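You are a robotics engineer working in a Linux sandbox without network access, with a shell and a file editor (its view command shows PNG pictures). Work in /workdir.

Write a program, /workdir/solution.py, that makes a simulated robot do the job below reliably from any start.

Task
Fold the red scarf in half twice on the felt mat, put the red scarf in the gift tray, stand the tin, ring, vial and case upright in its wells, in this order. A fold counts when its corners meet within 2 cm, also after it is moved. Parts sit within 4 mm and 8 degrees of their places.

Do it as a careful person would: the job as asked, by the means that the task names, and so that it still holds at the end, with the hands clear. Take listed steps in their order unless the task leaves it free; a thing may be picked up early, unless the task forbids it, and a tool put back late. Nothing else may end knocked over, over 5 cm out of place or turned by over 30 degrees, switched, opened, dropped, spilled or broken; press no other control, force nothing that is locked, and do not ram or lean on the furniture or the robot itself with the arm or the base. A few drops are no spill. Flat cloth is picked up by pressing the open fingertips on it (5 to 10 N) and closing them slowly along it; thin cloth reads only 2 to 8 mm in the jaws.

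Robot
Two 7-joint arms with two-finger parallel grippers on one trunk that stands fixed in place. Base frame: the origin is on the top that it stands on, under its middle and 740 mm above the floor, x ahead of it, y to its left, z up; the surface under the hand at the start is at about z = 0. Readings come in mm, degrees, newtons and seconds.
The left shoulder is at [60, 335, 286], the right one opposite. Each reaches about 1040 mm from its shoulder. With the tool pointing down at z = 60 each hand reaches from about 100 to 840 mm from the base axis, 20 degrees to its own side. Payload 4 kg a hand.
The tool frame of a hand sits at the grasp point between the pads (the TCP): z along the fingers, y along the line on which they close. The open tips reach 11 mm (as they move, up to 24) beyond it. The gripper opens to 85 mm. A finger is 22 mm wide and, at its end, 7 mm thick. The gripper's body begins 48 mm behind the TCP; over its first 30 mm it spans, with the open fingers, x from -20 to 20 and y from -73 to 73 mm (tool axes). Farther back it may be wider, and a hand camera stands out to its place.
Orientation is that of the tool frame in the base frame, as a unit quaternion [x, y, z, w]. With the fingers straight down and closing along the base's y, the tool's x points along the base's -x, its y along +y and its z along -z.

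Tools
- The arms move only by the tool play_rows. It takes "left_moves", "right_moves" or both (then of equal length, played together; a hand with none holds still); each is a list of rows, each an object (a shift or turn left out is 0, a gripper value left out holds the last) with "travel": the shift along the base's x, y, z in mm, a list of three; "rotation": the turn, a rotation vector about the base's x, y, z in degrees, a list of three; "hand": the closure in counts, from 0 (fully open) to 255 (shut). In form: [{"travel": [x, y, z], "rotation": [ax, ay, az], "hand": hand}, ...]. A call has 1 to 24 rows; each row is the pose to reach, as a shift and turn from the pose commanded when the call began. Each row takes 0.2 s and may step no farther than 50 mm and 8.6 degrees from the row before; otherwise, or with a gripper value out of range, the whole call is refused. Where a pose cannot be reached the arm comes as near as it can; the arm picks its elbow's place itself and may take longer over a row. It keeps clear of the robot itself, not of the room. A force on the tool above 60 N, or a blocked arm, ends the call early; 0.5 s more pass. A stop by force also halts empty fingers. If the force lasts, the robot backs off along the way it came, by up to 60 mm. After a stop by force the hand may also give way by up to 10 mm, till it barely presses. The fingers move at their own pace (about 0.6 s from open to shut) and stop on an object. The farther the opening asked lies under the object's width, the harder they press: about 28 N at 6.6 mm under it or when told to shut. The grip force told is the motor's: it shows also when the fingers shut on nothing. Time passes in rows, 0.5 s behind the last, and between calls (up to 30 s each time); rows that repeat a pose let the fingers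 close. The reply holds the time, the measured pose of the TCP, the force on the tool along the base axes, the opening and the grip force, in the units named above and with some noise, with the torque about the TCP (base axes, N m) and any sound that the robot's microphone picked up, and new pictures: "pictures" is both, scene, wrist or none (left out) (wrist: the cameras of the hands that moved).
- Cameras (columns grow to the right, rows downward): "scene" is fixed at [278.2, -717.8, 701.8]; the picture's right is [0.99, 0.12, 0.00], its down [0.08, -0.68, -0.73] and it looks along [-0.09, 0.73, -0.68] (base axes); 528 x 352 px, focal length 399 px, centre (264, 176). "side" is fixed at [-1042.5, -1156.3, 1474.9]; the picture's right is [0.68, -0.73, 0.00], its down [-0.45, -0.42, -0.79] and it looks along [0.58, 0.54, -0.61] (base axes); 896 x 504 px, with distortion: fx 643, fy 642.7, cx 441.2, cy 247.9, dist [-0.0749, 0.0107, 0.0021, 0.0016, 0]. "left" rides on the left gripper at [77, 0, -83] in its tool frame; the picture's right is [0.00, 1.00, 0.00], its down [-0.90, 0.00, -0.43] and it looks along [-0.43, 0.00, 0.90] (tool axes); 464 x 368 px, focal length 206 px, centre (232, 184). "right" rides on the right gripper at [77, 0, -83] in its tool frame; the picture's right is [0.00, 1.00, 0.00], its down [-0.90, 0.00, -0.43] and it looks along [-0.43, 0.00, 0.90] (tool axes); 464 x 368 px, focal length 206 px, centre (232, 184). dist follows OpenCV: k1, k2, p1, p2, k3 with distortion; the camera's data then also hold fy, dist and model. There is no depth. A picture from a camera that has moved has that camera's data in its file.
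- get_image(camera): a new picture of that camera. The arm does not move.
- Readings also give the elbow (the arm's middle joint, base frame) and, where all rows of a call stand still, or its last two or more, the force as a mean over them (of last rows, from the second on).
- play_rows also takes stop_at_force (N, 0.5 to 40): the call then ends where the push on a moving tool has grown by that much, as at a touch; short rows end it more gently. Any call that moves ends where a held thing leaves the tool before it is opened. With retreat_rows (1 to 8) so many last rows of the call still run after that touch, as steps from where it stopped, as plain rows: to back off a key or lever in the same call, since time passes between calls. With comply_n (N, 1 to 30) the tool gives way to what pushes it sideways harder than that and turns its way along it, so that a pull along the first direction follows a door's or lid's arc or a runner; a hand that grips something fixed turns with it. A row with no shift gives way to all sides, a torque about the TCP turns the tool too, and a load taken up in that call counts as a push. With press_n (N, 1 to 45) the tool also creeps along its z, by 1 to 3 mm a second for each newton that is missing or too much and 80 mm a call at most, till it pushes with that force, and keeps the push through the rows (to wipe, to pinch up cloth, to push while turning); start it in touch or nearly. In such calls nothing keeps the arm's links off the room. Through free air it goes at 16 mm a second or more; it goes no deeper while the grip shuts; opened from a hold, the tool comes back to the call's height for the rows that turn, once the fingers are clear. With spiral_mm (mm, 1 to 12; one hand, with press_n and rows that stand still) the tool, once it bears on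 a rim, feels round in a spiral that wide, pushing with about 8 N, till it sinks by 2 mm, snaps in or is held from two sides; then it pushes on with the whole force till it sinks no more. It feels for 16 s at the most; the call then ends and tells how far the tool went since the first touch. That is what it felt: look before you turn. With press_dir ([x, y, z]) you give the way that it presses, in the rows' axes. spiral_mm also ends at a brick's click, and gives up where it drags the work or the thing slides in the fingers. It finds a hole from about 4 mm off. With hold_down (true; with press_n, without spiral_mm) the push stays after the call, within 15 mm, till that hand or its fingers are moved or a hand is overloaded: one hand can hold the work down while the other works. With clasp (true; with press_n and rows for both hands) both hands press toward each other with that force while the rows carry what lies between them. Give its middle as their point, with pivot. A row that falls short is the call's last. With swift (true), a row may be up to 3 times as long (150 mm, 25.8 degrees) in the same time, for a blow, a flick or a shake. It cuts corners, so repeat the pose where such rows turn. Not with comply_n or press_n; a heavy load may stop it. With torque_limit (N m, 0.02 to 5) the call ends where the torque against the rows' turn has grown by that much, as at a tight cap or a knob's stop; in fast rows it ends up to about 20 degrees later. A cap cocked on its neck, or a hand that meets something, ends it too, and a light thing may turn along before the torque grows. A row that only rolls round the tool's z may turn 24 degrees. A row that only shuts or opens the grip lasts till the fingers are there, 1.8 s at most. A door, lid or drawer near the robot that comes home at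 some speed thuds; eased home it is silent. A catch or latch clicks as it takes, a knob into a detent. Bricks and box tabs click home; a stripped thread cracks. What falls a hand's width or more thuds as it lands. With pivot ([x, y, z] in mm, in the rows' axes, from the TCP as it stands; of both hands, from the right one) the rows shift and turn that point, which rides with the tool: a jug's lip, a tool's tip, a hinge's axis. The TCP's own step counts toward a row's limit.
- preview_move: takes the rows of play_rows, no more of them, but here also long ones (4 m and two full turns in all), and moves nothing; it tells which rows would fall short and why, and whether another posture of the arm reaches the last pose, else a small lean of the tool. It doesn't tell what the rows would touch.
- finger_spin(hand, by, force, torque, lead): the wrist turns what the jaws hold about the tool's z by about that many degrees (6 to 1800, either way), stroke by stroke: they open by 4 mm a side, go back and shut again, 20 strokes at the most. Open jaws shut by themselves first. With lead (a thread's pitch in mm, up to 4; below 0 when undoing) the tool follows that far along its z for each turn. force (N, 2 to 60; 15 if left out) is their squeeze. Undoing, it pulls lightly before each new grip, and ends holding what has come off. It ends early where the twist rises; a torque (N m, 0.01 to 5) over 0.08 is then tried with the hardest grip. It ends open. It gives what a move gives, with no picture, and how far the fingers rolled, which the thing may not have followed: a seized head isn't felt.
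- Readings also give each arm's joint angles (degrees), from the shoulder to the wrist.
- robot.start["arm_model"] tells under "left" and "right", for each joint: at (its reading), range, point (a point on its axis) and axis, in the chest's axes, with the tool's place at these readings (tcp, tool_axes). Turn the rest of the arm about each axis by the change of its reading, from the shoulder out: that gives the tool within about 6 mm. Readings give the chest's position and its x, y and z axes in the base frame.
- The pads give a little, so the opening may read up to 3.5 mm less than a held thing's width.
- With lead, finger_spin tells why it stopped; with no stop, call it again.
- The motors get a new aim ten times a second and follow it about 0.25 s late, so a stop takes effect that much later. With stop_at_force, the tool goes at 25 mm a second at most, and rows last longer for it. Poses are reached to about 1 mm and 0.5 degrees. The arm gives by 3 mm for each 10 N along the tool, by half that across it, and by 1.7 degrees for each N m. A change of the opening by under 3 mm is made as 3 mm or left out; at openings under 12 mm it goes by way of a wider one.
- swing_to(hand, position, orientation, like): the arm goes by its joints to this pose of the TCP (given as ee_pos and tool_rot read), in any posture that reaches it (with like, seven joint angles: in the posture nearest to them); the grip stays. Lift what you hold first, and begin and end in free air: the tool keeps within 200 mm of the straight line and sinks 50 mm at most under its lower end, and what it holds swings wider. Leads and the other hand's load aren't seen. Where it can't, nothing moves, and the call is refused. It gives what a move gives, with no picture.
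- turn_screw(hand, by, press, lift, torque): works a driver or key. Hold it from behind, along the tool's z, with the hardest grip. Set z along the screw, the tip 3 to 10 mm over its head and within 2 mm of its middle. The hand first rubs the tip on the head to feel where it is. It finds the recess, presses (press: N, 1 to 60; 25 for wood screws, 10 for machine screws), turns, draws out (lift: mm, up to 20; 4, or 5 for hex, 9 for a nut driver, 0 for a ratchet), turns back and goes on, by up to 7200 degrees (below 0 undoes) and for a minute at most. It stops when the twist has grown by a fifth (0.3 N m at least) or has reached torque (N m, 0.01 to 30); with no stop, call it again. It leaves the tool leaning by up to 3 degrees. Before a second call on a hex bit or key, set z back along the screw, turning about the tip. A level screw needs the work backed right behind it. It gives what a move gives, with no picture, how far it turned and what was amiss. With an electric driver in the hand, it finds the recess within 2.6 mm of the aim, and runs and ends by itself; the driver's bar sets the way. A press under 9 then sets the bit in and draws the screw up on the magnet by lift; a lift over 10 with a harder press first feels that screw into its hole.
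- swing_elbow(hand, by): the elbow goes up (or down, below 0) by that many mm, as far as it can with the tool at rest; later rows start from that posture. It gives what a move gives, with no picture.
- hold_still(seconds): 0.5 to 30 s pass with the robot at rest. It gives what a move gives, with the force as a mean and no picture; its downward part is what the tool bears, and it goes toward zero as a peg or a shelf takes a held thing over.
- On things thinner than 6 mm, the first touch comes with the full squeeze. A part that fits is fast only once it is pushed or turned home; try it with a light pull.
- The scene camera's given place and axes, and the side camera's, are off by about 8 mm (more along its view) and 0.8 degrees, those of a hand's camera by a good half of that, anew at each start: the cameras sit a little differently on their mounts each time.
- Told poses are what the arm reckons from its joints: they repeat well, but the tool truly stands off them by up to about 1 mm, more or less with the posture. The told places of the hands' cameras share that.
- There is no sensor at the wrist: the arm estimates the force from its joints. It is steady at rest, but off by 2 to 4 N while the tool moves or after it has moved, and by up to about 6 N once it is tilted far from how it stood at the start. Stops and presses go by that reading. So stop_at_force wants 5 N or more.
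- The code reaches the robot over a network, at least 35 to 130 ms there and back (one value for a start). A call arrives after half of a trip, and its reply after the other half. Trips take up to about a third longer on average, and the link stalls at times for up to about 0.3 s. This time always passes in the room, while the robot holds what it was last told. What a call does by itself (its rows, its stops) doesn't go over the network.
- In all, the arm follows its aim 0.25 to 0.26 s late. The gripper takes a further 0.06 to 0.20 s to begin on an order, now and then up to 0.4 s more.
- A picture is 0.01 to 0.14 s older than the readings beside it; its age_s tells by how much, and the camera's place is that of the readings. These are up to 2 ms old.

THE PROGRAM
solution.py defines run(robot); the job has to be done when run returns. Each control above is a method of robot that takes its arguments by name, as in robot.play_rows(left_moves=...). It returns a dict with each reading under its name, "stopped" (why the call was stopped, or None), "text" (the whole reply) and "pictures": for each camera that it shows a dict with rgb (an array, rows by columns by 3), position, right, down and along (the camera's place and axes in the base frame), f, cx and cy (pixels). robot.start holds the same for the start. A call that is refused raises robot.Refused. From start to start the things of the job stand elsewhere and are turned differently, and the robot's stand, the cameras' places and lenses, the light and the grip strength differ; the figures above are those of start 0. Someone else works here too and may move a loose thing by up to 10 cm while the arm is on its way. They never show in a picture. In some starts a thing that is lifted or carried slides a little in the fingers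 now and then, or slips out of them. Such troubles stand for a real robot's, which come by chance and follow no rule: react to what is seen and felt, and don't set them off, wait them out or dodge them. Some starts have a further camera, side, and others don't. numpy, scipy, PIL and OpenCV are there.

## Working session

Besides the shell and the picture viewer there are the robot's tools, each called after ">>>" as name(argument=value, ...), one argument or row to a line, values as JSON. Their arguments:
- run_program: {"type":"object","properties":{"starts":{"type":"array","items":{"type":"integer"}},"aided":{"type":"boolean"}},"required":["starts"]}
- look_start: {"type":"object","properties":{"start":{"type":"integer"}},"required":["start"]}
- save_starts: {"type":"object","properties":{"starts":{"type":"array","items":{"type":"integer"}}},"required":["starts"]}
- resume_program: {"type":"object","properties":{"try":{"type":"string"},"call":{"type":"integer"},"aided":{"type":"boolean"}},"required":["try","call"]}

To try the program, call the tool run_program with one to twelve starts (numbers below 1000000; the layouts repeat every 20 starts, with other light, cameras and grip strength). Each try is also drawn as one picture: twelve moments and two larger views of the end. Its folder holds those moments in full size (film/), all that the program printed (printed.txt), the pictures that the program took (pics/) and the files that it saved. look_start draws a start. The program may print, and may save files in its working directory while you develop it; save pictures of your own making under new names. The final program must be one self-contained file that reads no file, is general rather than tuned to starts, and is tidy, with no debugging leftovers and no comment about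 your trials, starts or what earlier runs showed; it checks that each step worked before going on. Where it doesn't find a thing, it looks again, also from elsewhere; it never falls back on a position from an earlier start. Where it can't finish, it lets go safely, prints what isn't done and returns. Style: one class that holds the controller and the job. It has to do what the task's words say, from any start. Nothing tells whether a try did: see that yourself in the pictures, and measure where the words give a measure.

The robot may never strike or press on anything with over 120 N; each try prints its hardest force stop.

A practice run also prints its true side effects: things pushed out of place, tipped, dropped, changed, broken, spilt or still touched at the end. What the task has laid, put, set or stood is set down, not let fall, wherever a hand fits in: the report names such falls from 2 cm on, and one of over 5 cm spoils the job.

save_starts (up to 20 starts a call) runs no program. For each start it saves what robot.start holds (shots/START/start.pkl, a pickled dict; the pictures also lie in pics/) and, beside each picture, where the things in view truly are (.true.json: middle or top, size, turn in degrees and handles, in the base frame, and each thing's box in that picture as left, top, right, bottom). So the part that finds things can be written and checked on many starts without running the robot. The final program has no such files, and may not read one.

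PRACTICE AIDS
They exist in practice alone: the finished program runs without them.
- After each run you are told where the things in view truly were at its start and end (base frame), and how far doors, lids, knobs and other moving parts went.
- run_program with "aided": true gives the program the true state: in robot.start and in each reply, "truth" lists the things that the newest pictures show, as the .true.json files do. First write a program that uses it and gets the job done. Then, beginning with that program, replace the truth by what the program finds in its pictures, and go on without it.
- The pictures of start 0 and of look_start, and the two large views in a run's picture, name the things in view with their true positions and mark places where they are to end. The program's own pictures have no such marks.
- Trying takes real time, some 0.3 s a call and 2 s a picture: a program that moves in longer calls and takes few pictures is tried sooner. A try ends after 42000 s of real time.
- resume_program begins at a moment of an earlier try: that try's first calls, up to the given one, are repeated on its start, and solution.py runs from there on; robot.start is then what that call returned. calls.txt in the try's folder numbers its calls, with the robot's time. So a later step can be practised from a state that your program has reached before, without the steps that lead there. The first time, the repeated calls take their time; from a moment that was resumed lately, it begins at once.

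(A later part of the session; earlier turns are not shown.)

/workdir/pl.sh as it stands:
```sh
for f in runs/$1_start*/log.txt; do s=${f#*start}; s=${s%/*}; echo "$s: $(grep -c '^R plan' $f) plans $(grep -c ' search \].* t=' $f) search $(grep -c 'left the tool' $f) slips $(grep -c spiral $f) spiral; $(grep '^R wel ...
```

>>> run_program(
  starts=[3,4,5,6,9,10,11,12,14,15],
  aided=true,
)

```text
start 3: the program ran to its end; ended at 240 s after 137 calls; force stops 0; side effects: none; picture: runs/056_start3/film.png
truly, at the start (base frame, mm): red scarf middle [400.0, 353.0, 3.0], its own corners [[220.0, 533.0, 3.0], [220.0, 173.0, 3.0], [580.0, 173.0, 3.0], [580.0, 533.0, 3.0]], 100% lying open; felt mat top [460.0, 373.0, 3.0], turned 90.0 degrees; gift tray top [292.0, -37.0, 4.0], turned 90.0 degrees; hair pin tin middle [21.0, -241.0, 13.0], turned 1.0 degrees; wooden scarf ring middle [322.0, -288.0, 13.0], turned 91.0 degrees; glitter vial middle [374.0, -270.0, 21.0], turned -58.0 degrees; brooch case middle [108.0, -138.0, 15.0], turned 102.0 degrees; small wicker basket middle [523.0, -125.0, 20.0], turned -90.0 degrees; gift tray middle [292.0, -77.0, 15.0], turned -90.0 degrees; bare hair stick middle [232.0, -446.0, 22.0], turned -90.0 degrees
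truly, at the end (base frame, mm): red scarf middle [400.0, 353.0, 3.0], its own corners [[220.0, 533.0, 3.0], [220.0, 173.0, 3.0], [580.0, 173.0, 3.0], [580.0, 533.0, 3.0]], 100% lying open; felt mat top [460.0, 373.0, 3.0], turned 90.0 degrees; gift tray top [292.0, -37.0, 4.0], turned 90.0 degrees; hair pin tin middle [365.0, -184.0, 21.0], turned -88.0 degrees; wooden scarf ring middle [308.0, -184.0, 21.0], turned 0.0 degrees; glitter vial middle [264.0, -184.0, 29.0], turned -140.0 degrees; brooch case middle [215.0, -185.0, 23.0], turned 0.0 degrees; gift tray middle [292.0, -77.0, 15.0], turned -90.0 degrees; small wicker basket middle [523.0, -125.0, 20.0], turned -90.0 degrees; bare hair stick middle [232.0, -446.0, 22.0], turned -90.0 degrees; bare hair stick middle [232.0, -484.0, 22.0], turned -90.0 degrees; stick rest middle [210.0, -485.0, 11.0], turned -90.0 degrees; folded teal t-shirt middle [345.0, 768.0, 31.0], turned -89.0 degrees; bare hair stick middle [232.0, -522.0, 22.0], turned -90.0 degrees; folded teal t-shirt middle [355.0, 772.0, 10.0], turned -91.0 degrees

start 4: the program ran to its end; ended at 139 s after 70 calls; force stops 0; side effects: none; picture: runs/056_start4/film.png
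truly, at the start (base frame, mm): red scarf middle [400.0, 53.0, 3.0], its own corners [[220.0, 233.0, 3.0], [220.0, -127.0, 3.0], [580.0, -127.0, 3.0], [580.0, 233.0, 3.0]], 100% lying open; felt mat top [460.0, 73.0, 3.0], turned 90.0 degrees; gift tray top [292.0, -337.0, 4.0], turned 90.0 degrees; hair pin tin middle [566.0, -609.0, 13.0], turned 148.0 degrees; wooden scarf ring middle [144.0, -638.0, 13.0], turned 179.0 degrees; glitter vial middle [202.0, -559.0, 21.0], turned -104.0 degrees; brooch case middle [487.0, -625.0, 15.0], turned 161.0 degrees; bare hair stick middle [232.0, -784.0, 22.0], turned -90.0 degrees; bare hair stick middle [232.0, -746.0, 22.0], turned -90.0 degrees; bare hair stick middle [232.0, -822.0, 22.0], turned -90.0 degrees; stick rest middle [210.0, -785.0, 11.0], turned -90.0 degrees; pearl bead middle [210.0, -930.0, 11.0], turned -90.0 degrees; pearl bead middle [260.0, -930.0, 11.0], turned -90.0 degrees; spacer bead middle [160.0, -930.0, 8.0], turned -90.0 degrees; bead tray middle [210.0, -1030.0, 5.0], turned -90.0 degrees; small wicker basket middle [498.0, -390.0, 20.0], turned -91.0 degrees
truly, at the end (base frame, mm): red scarf middle [400.0, 53.0, 3.0], its own corners [[220.0, 233.0, 3.0], [220.0, -127.0, 3.0], [580.0, -127.0, 3.0], [580.0, 233.0, 3.0]], 100% lying open; felt mat top [460.0, 73.0, 3.0], turned 90.0 degrees; gift tray top [293.0, -340.0, 4.0], turned 90.0 degrees; hair pin tin middle [367.0, -486.0, 21.0], turned 87.0 degrees; wooden scarf ring middle [144.0, -638.0, 13.0], turned 179.0 degrees; glitter vial middle [202.0, -559.0, 21.0], turned -104.0 degrees; brooch case middle [487.0, -625.0, 15.0], turned 161.0 degrees; small wicker basket middle [498.0, -390.0, 20.0], turned -91.0 degrees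; folded teal t-shirt middle [345.0, 468.0, 31.0], turned -89.0 degrees; folded teal t-shirt middle [355.0, 472.0, 10.0], turned -91.0 degrees
the tin is not in sight

start 5: the program ran to its end; ended at 225 s after 127 calls; force stops 0; side effects: none; picture: runs/056_start5/film.png
truly, at the start (base frame, mm): red scarf middle [400.0, 353.0, 3.0], its own corners [[220.0, 533.0, 3.0], [220.0, 173.0, 3.0], [580.0, 173.0, 3.0], [580.0, 533.0, 3.0]], 100% lying open; felt mat top [460.0, 373.0, 3.0], turned 90.0 degrees; gift tray top [292.0, -37.0, 4.0], turned 90.0 degrees; hair pin tin middle [571.0, -369.0, 13.0], turned -5.0 degrees; wooden scarf ring middle [125.0, -100.0, 13.0], turned -146.0 degrees; glitter vial middle [258.0, -361.0, 21.0], turned -35.0 degrees; brooch case middle [419.0, -350.0, 15.0], turned 14.0 degrees; small wicker basket middle [527.0, -110.0, 20.0], turned -92.0 degrees; gift tray middle [292.0, -77.0, 15.0], turned -90.0 degrees; bare hair stick middle [232.0, -446.0, 22.0], turned -90.0 degrees; bare hair stick middle [232.0, -484.0, 22.0], turned -90.0 degrees
truly, at the end (base frame, mm): red scarf middle [400.0, 353.0, 3.0], its own corners [[220.0, 533.0, 3.0], [220.0, 173.0, 3.0], [580.0, 173.0, 3.0], [580.0, 533.0, 3.0]], 100% lying open; felt mat top [460.0, 373.0, 3.0], turned 90.0 degrees; gift tray top [293.0, -38.0, 4.0], turned 90.0 degrees; hair pin tin middle [367.0, -185.0, 21.0], turned -95.0 degrees; wooden scarf ring middle [309.0, -185.0, 21.0], turned 124.0 degrees; glitter vial middle [264.0, -185.0, 29.0], turned 10.0 degrees; brooch case middle [216.0, -185.0, 23.0], turned -90.0 degrees; gift tray middle [293.0, -78.0, 15.0], turned -90.0 degrees; small wicker basket middle [527.0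, -110.0, 20.0], turned -92.0 degrees; bare hair stick middle [232.0, -446.0, 22.0], turned -90.0 degrees; bare hair stick middle [232.0, -484.0, 22.0], turned -90.0 degrees; stick rest middle [210.0, -485.0, 11.0], turned -90.0 degrees; folded teal t-shirt middle [345.0, 768.0, 31.0], turned -89.0 degrees; bare hair stick middle [232.0, -522.0, 22.0], turned -90.0 degrees; folded teal t-shirt middle [355.0, 772.0, 10.0], turned -91.0 degrees

start 6: the program ran to its end; ended at 224 s after 128 calls; force stops 0; side effects: none; picture: runs/056_start6/film.png
truly, at the start (base frame, mm): red scarf middle [400.0, -47.0, 3.0], its own corners [[220.0, 133.0, 3.0], [220.0, -227.0, 3.0], [580.0, -227.0, 3.0], [580.0, 133.0, 3.0]], 100% lying open; felt mat top [460.0, -27.0, 3.0], turned 90.0 degrees; gift tray top [292.0, -438.0, 4.0], turned 90.0 degrees; hair pin tin middle [269.0, -767.0, 13.0], turned 86.0 degrees; wooden scarf ring middle [412.0, -722.0, 13.0], turned 141.0 degrees; glitter vial middle [91.0, -730.0, 21.0], turned -140.0 degrees; brooch case middle [123.0, -661.0, 15.0], turned 90.0 degrees; bare hair stick middle [232.0, -847.0, 22.0], turned -90.0 degrees; bare hair stick middle [232.0, -885.0, 22.0], turned -90.0 degrees; stick rest middle [210.0, -885.0, 11.0], turned -90.0 degrees; bare hair stick middle [232.0, -923.0, 22.0], turned -90.0 degrees; gift tray middle [292.0, -478.0, 15.0], turned -90.0 degrees; folded teal t-shirt middle [345.0, 368.0, 31.0], turned -89.0 degrees; folded teal t-shirt middle [355.0, 372.0, 10.0], turned -91.0 degrees
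truly, at the end (base frame, mm): red scarf middle [400.0, -47.0, 3.0], its own corners [[220.0, 133.0, 3.0], [220.0, -227.0, 3.0], [580.0, -227.0, 3.0], [580.0, 133.0, 3.0]], 100% lying open; felt mat top [460.0, -27.0, 3.0], turned 90.0 degrees; gift tray top [292.0, -440.0, 4.0], turned 90.0 degrees; hair pin tin middle [366.0, -586.0, 21.0], turned -4.0 degrees; wooden scarf ring middle [308.0, -586.0, 21.0], turned 50.0 degrees; glitter vial middle [264.0, -586.0, 29.0], turned -50.0 degrees; brooch case middle [215.0, -587.0, 23.0], turned 180.0 degrees; gift tray middle [292.0, -480.0, 15.0], turned -90.0 degrees; small wicker basket middle [496.0, -487.0, 20.0], turned -90.0 degrees; folded teal t-shirt middle [345.0, 368.0, 31.0], turned -89.0 degrees; bare hair stick middle [232.0, -847.0, 22.0], turned -90.0 degrees; folded teal t-shirt middle [355.0, 372.0, 10.0], turned -91.0 degrees; bare hair stick middle [232.0, -885.0, 22.0], turned -90.0 degrees; stick rest middle [210.0, -885.0, 11.0], turned -90.0 degrees; bare hair stick middle [232.0, -923.0, 22.0], turned -90.0 degrees

start 9: the program ran to its end; ended at 259 s after 148 calls; force stops 0; side effects: none; picture: runs/056_start9/film.png
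truly, at the start (base frame, mm): red scarf middle [350.0, -97.0, 3.0], its own corners [[170.0, 83.0, 3.0], [170.0, -277.0, 3.0], [530.0, -277.0, 3.0], [530.0, 83.0, 3.0]], 100% lying open; felt mat top [410.0, -77.0, 3.0], turned 90.0 degrees; gift tray top [242.0, -487.0, 4.0], turned 90.0 degrees; hair pin tin middle [11.0, -748.0, 13.0], turned 102.0 degrees; wooden scarf ring middle [230.0, -786.0, 13.0], turned 177.0 degrees; glitter vial middle [86.0, -677.0, 21.0], turned -39.0 degrees; brooch case middle [464.0, -746.0, 15.0], turned -91.0 degrees; bare hair stick middle [182.0, -896.0, 22.0], turned -90.0 degrees; bare hair stick middle [182.0, -934.0, 22.0], turned -90.0 degrees; stick rest middle [160.0, -935.0, 11.0], turned -90.0 degrees; bare hair stick middle [182.0, -972.0, 22.0], turned -90.0 degrees; gift tray middle [242.0, -527.0, 15.0], turned -90.0 degrees; pearl bead middle [210.0, -1080.0, 11.0], turned -90.0 degrees; pearl bead middle [160.0, -1080.0, 11.0], turned -90.0 degrees; spacer bead middle [110.0, -1080.0, 8.0], turned -90.0 degrees
truly, at the end (base frame, mm): red scarf middle [350.0, -97.0, 3.0], its own corners [[170.0, 83.0, 3.0], [170.0, -277.0, 3.0], [530.0, -277.0, 3.0], [530.0, 83.0, 3.0]], 100% lying open; felt mat top [410.0, -77.0, 3.0], turned 90.0 degrees; gift tray top [242.0, -487.0, 4.0], turned 90.0 degrees; hair pin tin middle [317.0, -634.0, 21.0], turned -168.0 degrees; wooden scarf ring middle [260.0, -634.0, 21.0], turned 87.0 degrees; glitter vial middle [215.0, -634.0, 29.0], turned 51.0 degrees; brooch case middle [166.0, -632.0, 23.0], turned 180.0 degrees; gift tray middle [242.0, -527.0, 15.0], turned -90.0 degrees; small wicker basket middle [462.0, -536.0, 20.0], turned -96.0 degrees; folded teal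 t-shirt middle [295.0, 318.0, 31.0], turned -89.0 degrees; bare hair stick middle [182.0, -896.0, 22.0], turned -90.0 degrees; folded teal t-shirt middle [305.0, 322.0, 10.0], turned -91.0 degrees; bare hair stick middle [182.0, -934.0, 22.0], turned -90.0 degrees; stick rest middle [160.0, -935.0, 11.0], turned -90.0 degrees; bare hair stick middle [182.0, -972.0, 22.0], turned -90.0 degrees; teal t-shirt middle [598.0, 402.0, 40.0], its own corners (two of the hem, then the upper outer ends) [[519.0, 397.0, 9.0], [591.0, 406.0, 9.0], [647.0, 304.0, 9.0], [543.0, 479.0, 9.0]], the middle of its top edge [682.0, 380.0, 13.0], 20% lying open

start 10: the program ran to its end; ended at 246 s after 131 calls; force stops 0; side effects: none; picture: runs/056_start10/film.png
truly, at the start (base frame, mm): red scarf middle [400.0, 353.0, 3.0], its own corners [[220.0, 533.0, 3.0], [220.0, 173.0, 3.0], [580.0, 173.0, 3.0], [580.0, 533.0, 3.0]], 100% lying open; felt mat top [460.0, 373.0, 3.0], turned 90.0 degrees; gift tray top [292.0, -37.0, 4.0], turned 90.0 degrees; hair pin tin middle [593.0, -300.0, 13.0], turned 20.0 degrees; wooden scarf ring middle [355.0, -286.0, 13.0], turned 100.0 degrees; glitter vial middle [115.0, -228.0, 21.0], turned -153.0 degrees; brooch case middle [450.0, -291.0, 15.0], turned 18.0 degrees; small wicker basket middle [512.0, -85.0, 20.0], turned -89.0 degrees; gift tray middle [292.0, -77.0, 15.0], turned -90.0 degrees; bare hair stick middle [232.0, -446.0, 22.0], turned -90.0 degrees
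truly, at the end (base frame, mm): red scarf middle [400.0, 353.0, 3.0], its own corners [[220.0, 533.0, 3.0], [220.0, 173.0, 3.0], [580.0, 173.0, 3.0], [580.0, 533.0, 3.0]], 100% lying open; felt mat top [460.0, 373.0, 3.0], turned 90.0 degrees; gift tray top [295.0, -41.0, 4.0], turned 89.0 degrees; hair pin tin middle [368.0, -188.0, 21.0], turned -71.0 degrees; wooden scarf ring middle [311.0, -188.0, 21.0], turned 11.0 degrees; glitter vial middle [266.0, -187.0, 29.0], turned 132.0 degrees; brooch case middle [218.0, -186.0, 23.0], turned -90.0 degrees; gift tray middle [295.0, -81.0, 15.0], turned -91.0 degrees; small wicker basket middle [512.0, -85.0, 20.0], turned -89.0 degrees; bare hair stick middle [232.0, -446.0, 22.0], turned -90.0 degrees; bare hair stick middle [232.0, -484.0, 22.0], turned -90.0 degrees; stick rest middle [210.0, -485.0, 11.0], turned -90.0 degrees; folded teal t-shirt middle [345.0, 768.0, 31.0], turned -89.0 degrees; bare hair stick middle [232.0, -522.0, 22.0], turned -90.0 degrees; folded teal t-shirt middle [355.0, 772.0, 10.0], turned -91.0 degrees

start 11: the program ran to its end; ended at 205 s after 123 calls; force stops 0; side effects: none; picture: runs/056_start11/film.png
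truly, at the start (base frame, mm): red scarf middle [400.0, 53.0, 3.0], its own corners [[220.0, 233.0, 3.0], [220.0, -127.0, 3.0], [580.0, -127.0, 3.0], [580.0, 233.0, 3.0]], 100% lying open; felt mat top [460.0, 73.0, 3.0], turned 90.0 degrees; gift tray top [292.0, -337.0, 4.0], turned 90.0 degrees; hair pin tin middle [389.0, -616.0, 13.0], turned -72.0 degrees; wooden scarf ring middle [167.0, -580.0, 13.0], turned 93.0 degrees; glitter vial middle [100.0, -637.0, 21.0], turned 35.0 degrees; brooch case middle [513.0, -626.0, 15.0], turned 39.0 degrees; bare hair stick middle [232.0, -822.0, 22.0], turned -90.0 degrees; bare hair stick middle [232.0, -784.0, 22.0], turned -90.0 degrees; bare hair stick middle [232.0, -746.0, 22.0], turned -90.0 degrees; stick rest middle [210.0, -785.0, 11.0], turned -90.0 degrees; spacer bead middle [160.0, -930.0, 8.0], turned -90.0 degrees; pearl bead middle [210.0, -930.0, 11.0], turned -90.0 degrees; pearl bead middle [260.0, -930.0, 11.0], turned -90.0 degrees; bead tray middle [210.0, -1030.0, 5.0], turned -90.0 degrees; small wicker basket middle [522.0, -391.0, 20.0], turned -99.0 degrees
truly, at the end (base frame, mm): red scarf middle [400.0, 53.0, 3.0], its own corners [[220.0, 233.0, 3.0], [220.0, -127.0, 3.0], [580.0, -127.0, 3.0], [580.0, 233.0, 3.0]], 100% lying open; felt mat top [460.0, 73.0, 3.0], turned 90.0 degrees; gift tray top [293.0, -340.0, 4.0], turned 90.0 degrees; hair pin tin middle [368.0, -487.0, 21.0], turned -163.0 degrees; wooden scarf ring middle [310.0, -488.0, 21.0], turned 4.0 degrees; glitter vial middle [266.0, -488.0, 29.0], turned 125.0 degrees; brooch case middle [215.0, -487.0, 23.0], turned 90.0 degrees; gift tray middle [293.0, -380.0, 15.0], turned -90.0 degrees; small wicker basket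 middle [522.0, -391.0, 20.0], turned -99.0 degrees; bare hair stick middle [232.0, -746.0, 22.0], turned -90.0 degrees; folded teal t-shirt middle [345.0, 468.0, 31.0], turned -89.0 degrees; bare hair stick middle [232.0, -784.0, 22.0], turned -90.0 degrees; folded teal t-shirt middle [355.0, 472.0, 10.0], turned -91.0 degrees; stick rest middle [210.0, -785.0, 11.0], turned -90.0 degrees; bare hair stick middle [232.0, -822.0, 22.0], turned -90.0 degrees

start 12: the program ran to its end; ended at 226 s after 125 calls; force stops 0; side effects: none; picture: runs/056_start12/film.png
truly, at the start (base frame, mm): red scarf middle [350.0, 3.0, 3.0], its own corners [[170.0, 183.0, 3.0], [170.0, -177.0, 3.0], [530.0, -177.0, 3.0], [530.0, 183.0, 3.0]], 100% lying open; felt mat top [410.0, 23.0, 3.0], turned 90.0 degrees; gift tray top [242.0, -387.0, 4.0], turned 90.0 degrees; hair pin tin middle [75.0, -614.0, 13.0], turned 163.0 degrees; wooden scarf ring middle [369.0, -690.0, 13.0], turned 30.0 degrees; glitter vial middle [469.0, -695.0, 21.0], turned -77.0 degrees; brooch case middle [290.0, -664.0, 15.0], turned -11.0 degrees; bare hair stick middle [182.0, -796.0, 22.0], turned -90.0 degrees; bare hair stick middle [182.0, -834.0, 22.0], turned -90.0 degrees; bare hair stick middle [182.0, -872.0, 22.0], turned -90.0 degrees; stick rest middle [160.0, -835.0, 11.0], turned -90.0 degrees; pearl bead middle [210.0, -980.0, 11.0], turned -90.0 degrees; pearl bead middle [160.0, -980.0, 11.0], turned -90.0 degrees; spacer bead middle [110.0, -980.0, 8.0], turned -90.0 degrees; bead tray middle [160.0, -1080.0, 5.0], turned -90.0 degrees; gift tray middle [242.0, -427.0, 15.0], turned -90.0 degrees
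truly, at the end (base frame, mm): red scarf middle [350.0, 3.0, 3.0], its own corners [[170.0, 183.0, 3.0], [170.0, -177.0, 3.0], [530.0, -177.0, 3.0], [530.0, 183.0, 3.0]], 100% lying open; felt mat top [410.0, 23.0, 3.0], turned 90.0 degrees; gift tray top [243.0, -389.0, 4.0], turned 90.0 degrees; hair pin tin middle [316.0, -536.0, 21.0], turned -107.0 degrees; wooden scarf ring middle [259.0, -536.0, 21.0], turned -60.0 degrees; glitter vial middle [215.0, -537.0, 29.0], turned -168.0 degrees; brooch case middle [165.0, -536.0, 23.0], turned -90.0 degrees; gift tray middle [243.0, -429.0, 15.0], turned -90.0 degrees; small wicker basket middle [457.0, -438.0, 20.0], turned -92.0 degrees; bare hair stick middle [182.0, -796.0, 22.0], turned -90.0 degrees; folded teal t-shirt middle [295.0, 418.0, 31.0], turned -89.0 degrees; folded teal t-shirt middle [305.0, 422.0, 10.0], turned -91.0 degrees; bare hair stick middle [182.0, -834.0, 22.0], turned -90.0 degrees; stick rest middle [160.0, -835.0, 11.0], turned -90.0 degrees; bare hair stick middle [182.0, -872.0, 22.0], turned -90.0 degrees; teal t-shirt middle [598.0, 502.0, 40.0], its own corners (two of the hem, then the upper outer ends) [[519.0, 497.0, 9.0], [591.0, 506.0, 9.0], [647.0, 404.0, 9.0], [543.0, 579.0, 9.0]], the middle of its top edge [682.0, 480.0, 13.0], 20% lying open

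start 14: the program ran to its end; ended at 248 s after 146 calls; force stops 0; side effects: none; picture: runs/056_start14/film.png
truly, at the start (base frame, mm): red scarf middle [400.0, 53.0, 3.0], its own corners [[220.0, 233.0, 3.0], [220.0, -127.0, 3.0], [580.0, -127.0, 3.0], [580.0, 233.0, 3.0]], 100% lying open; felt mat top [460.0, 73.0, 3.0], turned 90.0 degrees; gift tray top [292.0, -337.0, 4.0], turned 90.0 degrees; hair pin tin middle [150.0, -597.0, 13.0], turned -50.0 degrees; wooden scarf ring middle [526.0, -609.0, 13.0], turned 136.0 degrees; glitter vial middle [460.0, -618.0, 21.0], turned 139.0 degrees; brooch case middle [389.0, -598.0, 15.0], turned -114.0 degrees; gift tray middle [292.0, -377.0, 15.0], turned -90.0 degrees; small wicker basket middle [496.0, -387.0, 20.0], turned -90.0 degrees; bare hair stick middle [232.0, -746.0, 22.0], turned -90.0 degrees; bare hair stick middle [232.0, -784.0, 22.0], turned -90.0 degrees; stick rest middle [210.0, -785.0, 11.0], turned -90.0 degrees; bare hair stick middle [232.0, -822.0, 22.0], turned -90.0 degrees
truly, at the end (base frame, mm): red scarf middle [400.0, 53.0, 3.0], its own corners [[220.0, 233.0, 3.0], [220.0, -127.0, 3.0], [580.0, -127.0, 3.0], [580.0, 233.0, 3.0]], 100% lying open; felt mat top [460.0, 73.0, 3.0], turned 90.0 degrees; gift tray top [293.0, -337.0, 4.0], turned 90.0 degrees; hair pin tin middle [368.0, -484.0, 21.0], turned 39.0 degrees; wooden scarf ring middle [309.0, -484.0, 21.0], turned 46.0 degrees; glitter vial middle [266.0, -483.0, 29.0], turned 54.0 degrees; brooch case middle [216.0, -484.0, 23.0], turned -180.0 degrees; gift tray middle [293.0, -377.0, 15.0], turned -90.0 degrees; small wicker basket middle [496.0, -387.0, 20.0], turned -90.0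 degrees; bare hair stick middle [232.0, -746.0, 22.0], turned -90.0 degrees; folded teal t-shirt middle [345.0, 468.0, 31.0], turned -89.0 degrees; bare hair stick middle [232.0, -784.0, 22.0], turned -90.0 degrees; folded teal t-shirt middle [355.0, 472.0, 10.0], turned -91.0 degrees; stick rest middle [210.0, -785.0, 11.0], turned -90.0 degrees; bare hair stick middle [232.0, -822.0, 22.0], turned -90.0 degrees

start 15: the program ran to its end; ended at 143 s after 72 calls; force stops 0; side effects: none; picture: runs/056_start15/film.png
truly, at the start (base frame, mm): red scarf middle [350.0, 3.0, 3.0], its own corners [[170.0, 183.0, 3.0], [170.0, -177.0, 3.0], [530.0, -177.0, 3.0], [530.0, 183.0, 3.0]], 100% lying open; felt mat top [410.0, 23.0, 3.0], turned 90.0 degrees; gift tray top [242.0, -388.0, 4.0], turned 90.0 degrees; hair pin tin middle [44.0, -629.0, 13.0], turned 74.0 degrees; wooden scarf ring middle [260.0, -647.0, 13.0], turned -21.0 degrees; glitter vial middle [366.0, -710.0, 21.0], turned 144.0 degrees; brooch case middle [429.0, -690.0, 15.0], turned -3.0 degrees; bare hair stick middle [182.0, -797.0, 22.0], turned -90.0 degrees; bare hair stick middle [182.0, -835.0, 22.0], turned -90.0 degrees; bare hair stick middle [182.0, -873.0, 22.0], turned -90.0 degrees; stick rest middle [160.0, -835.0, 11.0], turned -90.0 degrees; pearl bead middle [210.0, -980.0, 11.0], turned -90.0 degrees; pearl bead middle [160.0, -980.0, 11.0], turned -90.0 degrees; spacer bead middle [110.0, -980.0, 8.0], turned -90.0 degrees; bead tray middle [160.0, -1080.0, 5.0], turned -90.0 degrees; gift tray middle [242.0, -428.0, 15.0], turned -90.0 degrees
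truly, at the end (base frame, mm): red scarf middle [350.0, 3.0, 3.0], its own corners [[170.0, 183.0, 3.0], [170.0, -177.0, 3.0], [530.0, -177.0, 3.0], [530.0, 183.0, 3.0]], 100% lying open; felt mat top [410.0, 23.0, 3.0], turned 90.0 degrees; gift tray top [242.0, -389.0, 4.0], turned 90.0 degrees; hair pin tin middle [314.0, -537.0, 21.0], turned 165.0 degrees; wooden scarf ring middle [260.0, -647.0, 13.0], turned -21.0 degrees; glitter vial middle [366.0, -710.0, 21.0], turned 144.0 degrees; brooch case middle [429.0, -690.0, 15.0], turned -3.0 degrees; small wicker basket middle [490.0, -453.0, 20.0], turned -93.0 degrees; folded teal t-shirt middle [295.0, 418.0, 31.0], turned -89.0 degrees; folded teal t-shirt middle [305.0, 422.0, 10.0], turned -91.0 degrees; teal t-shirt middle [598.0, 502.0, 40.0], its own corners (two of the hem, then the upper outer ends) [[519.0, 497.0, 9.0], [591.0, 506.0, 9.0], [647.0, 403.0, 9.0], [543.0, 579.0, 9.0]], the middle of its top edge [682.0, 479.0, 13.0], 20% lying open; wicker basket middle [595.0, 492.0, 45.0], turned -90.0 degrees
the tin is not in sight
```

```bash
cd /workdir; sh pl.sh 056
```

```text
10: 4 plans 10 search 0 slips 0 spiral; [292.5,-185.2,-0.1] [294.6,-188.1,-0.5] tin+[1,1,0]t0 ring+[1,0,0]t0 vial+[0,1,0]t0 case+[2,1,0]t0 
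11: 4 plans 3 search 0 slips 0 spiral; [292.6,-485.4,-0.1] [293.9,-488.9,0.5] tin+[1,0,0]t0 ring+[0,-1,0]t0 vial+[0,-1,0]t0 case+[-1,0,0]t0 
12: 4 plans 5 search 0 slips 0 spiral; [241.9,-535.0,-0.1] [241.8,-537.4,0.1] tin+[-1,0,0]t0 ring+[0,0,0]t0 vial+[0,-1,0]t0 case+[-1,0,0]t0 
14: 6 plans 8 search 0 slips 0 spiral; [292.4,-484.1,-0.1] [293.3,-483.7,-0.1] tin+[1,0,0]t0 ring+[0,0,0]t0 vial+[0,1,0]t0 case+[0,0,0]t0 
15: 1 plans 18 search 0 slips 0 spiral; [240.7,-534.6,0.1] [240.0,-536.4,-0.3] tin-[-2,-1,0]t0 R FAIL RuntimeError: the tin is not in sight
3: 5 plans 10 search 0 slips 0 spiral; [291.5,-184.2,0.1] [290.9,-184.2,-0.0] tin+[-1,0,0]t0 ring+[0,0,0]t0 vial+[0,0,0]t0 case+[0,-1,0]t0 
4: 1 plans 16 search 0 slips 0 spiral; [292.4,-484.3,-0.0] [292.4,-486.5,-0.3] tin-[0,1,0]t0 R FAIL RuntimeError: the tin is not in sight
5: 4 plans 8 search 0 slips 0 spiral; [291.9,-184.8,0.1] [292.6,-185.7,0.3] tin+[0,0,0]t0 ring+[0,0,0]t0 vial+[-2,0,0]t0 case+[0,0,0]t0 
6: 4 plans 8 search 0 slips 0 spiral; [292.3,-584.8,-0.1] [292.0,-586.8,-0.1] tin+[0,1,0]t0 ring+[0,1,0]t0 vial+[0,1,0]t0 case+[0,0,0]t0 
9: 5 plans 8 search 1 slips 0 spiral; [243.1,-634.4,0.1] [243.8,-633.9,0.2] tin+[1,0,0]t0 ring+[2,0,0]t0 vial+[0,0,0]t0 case+[1,2,0]t0 
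```

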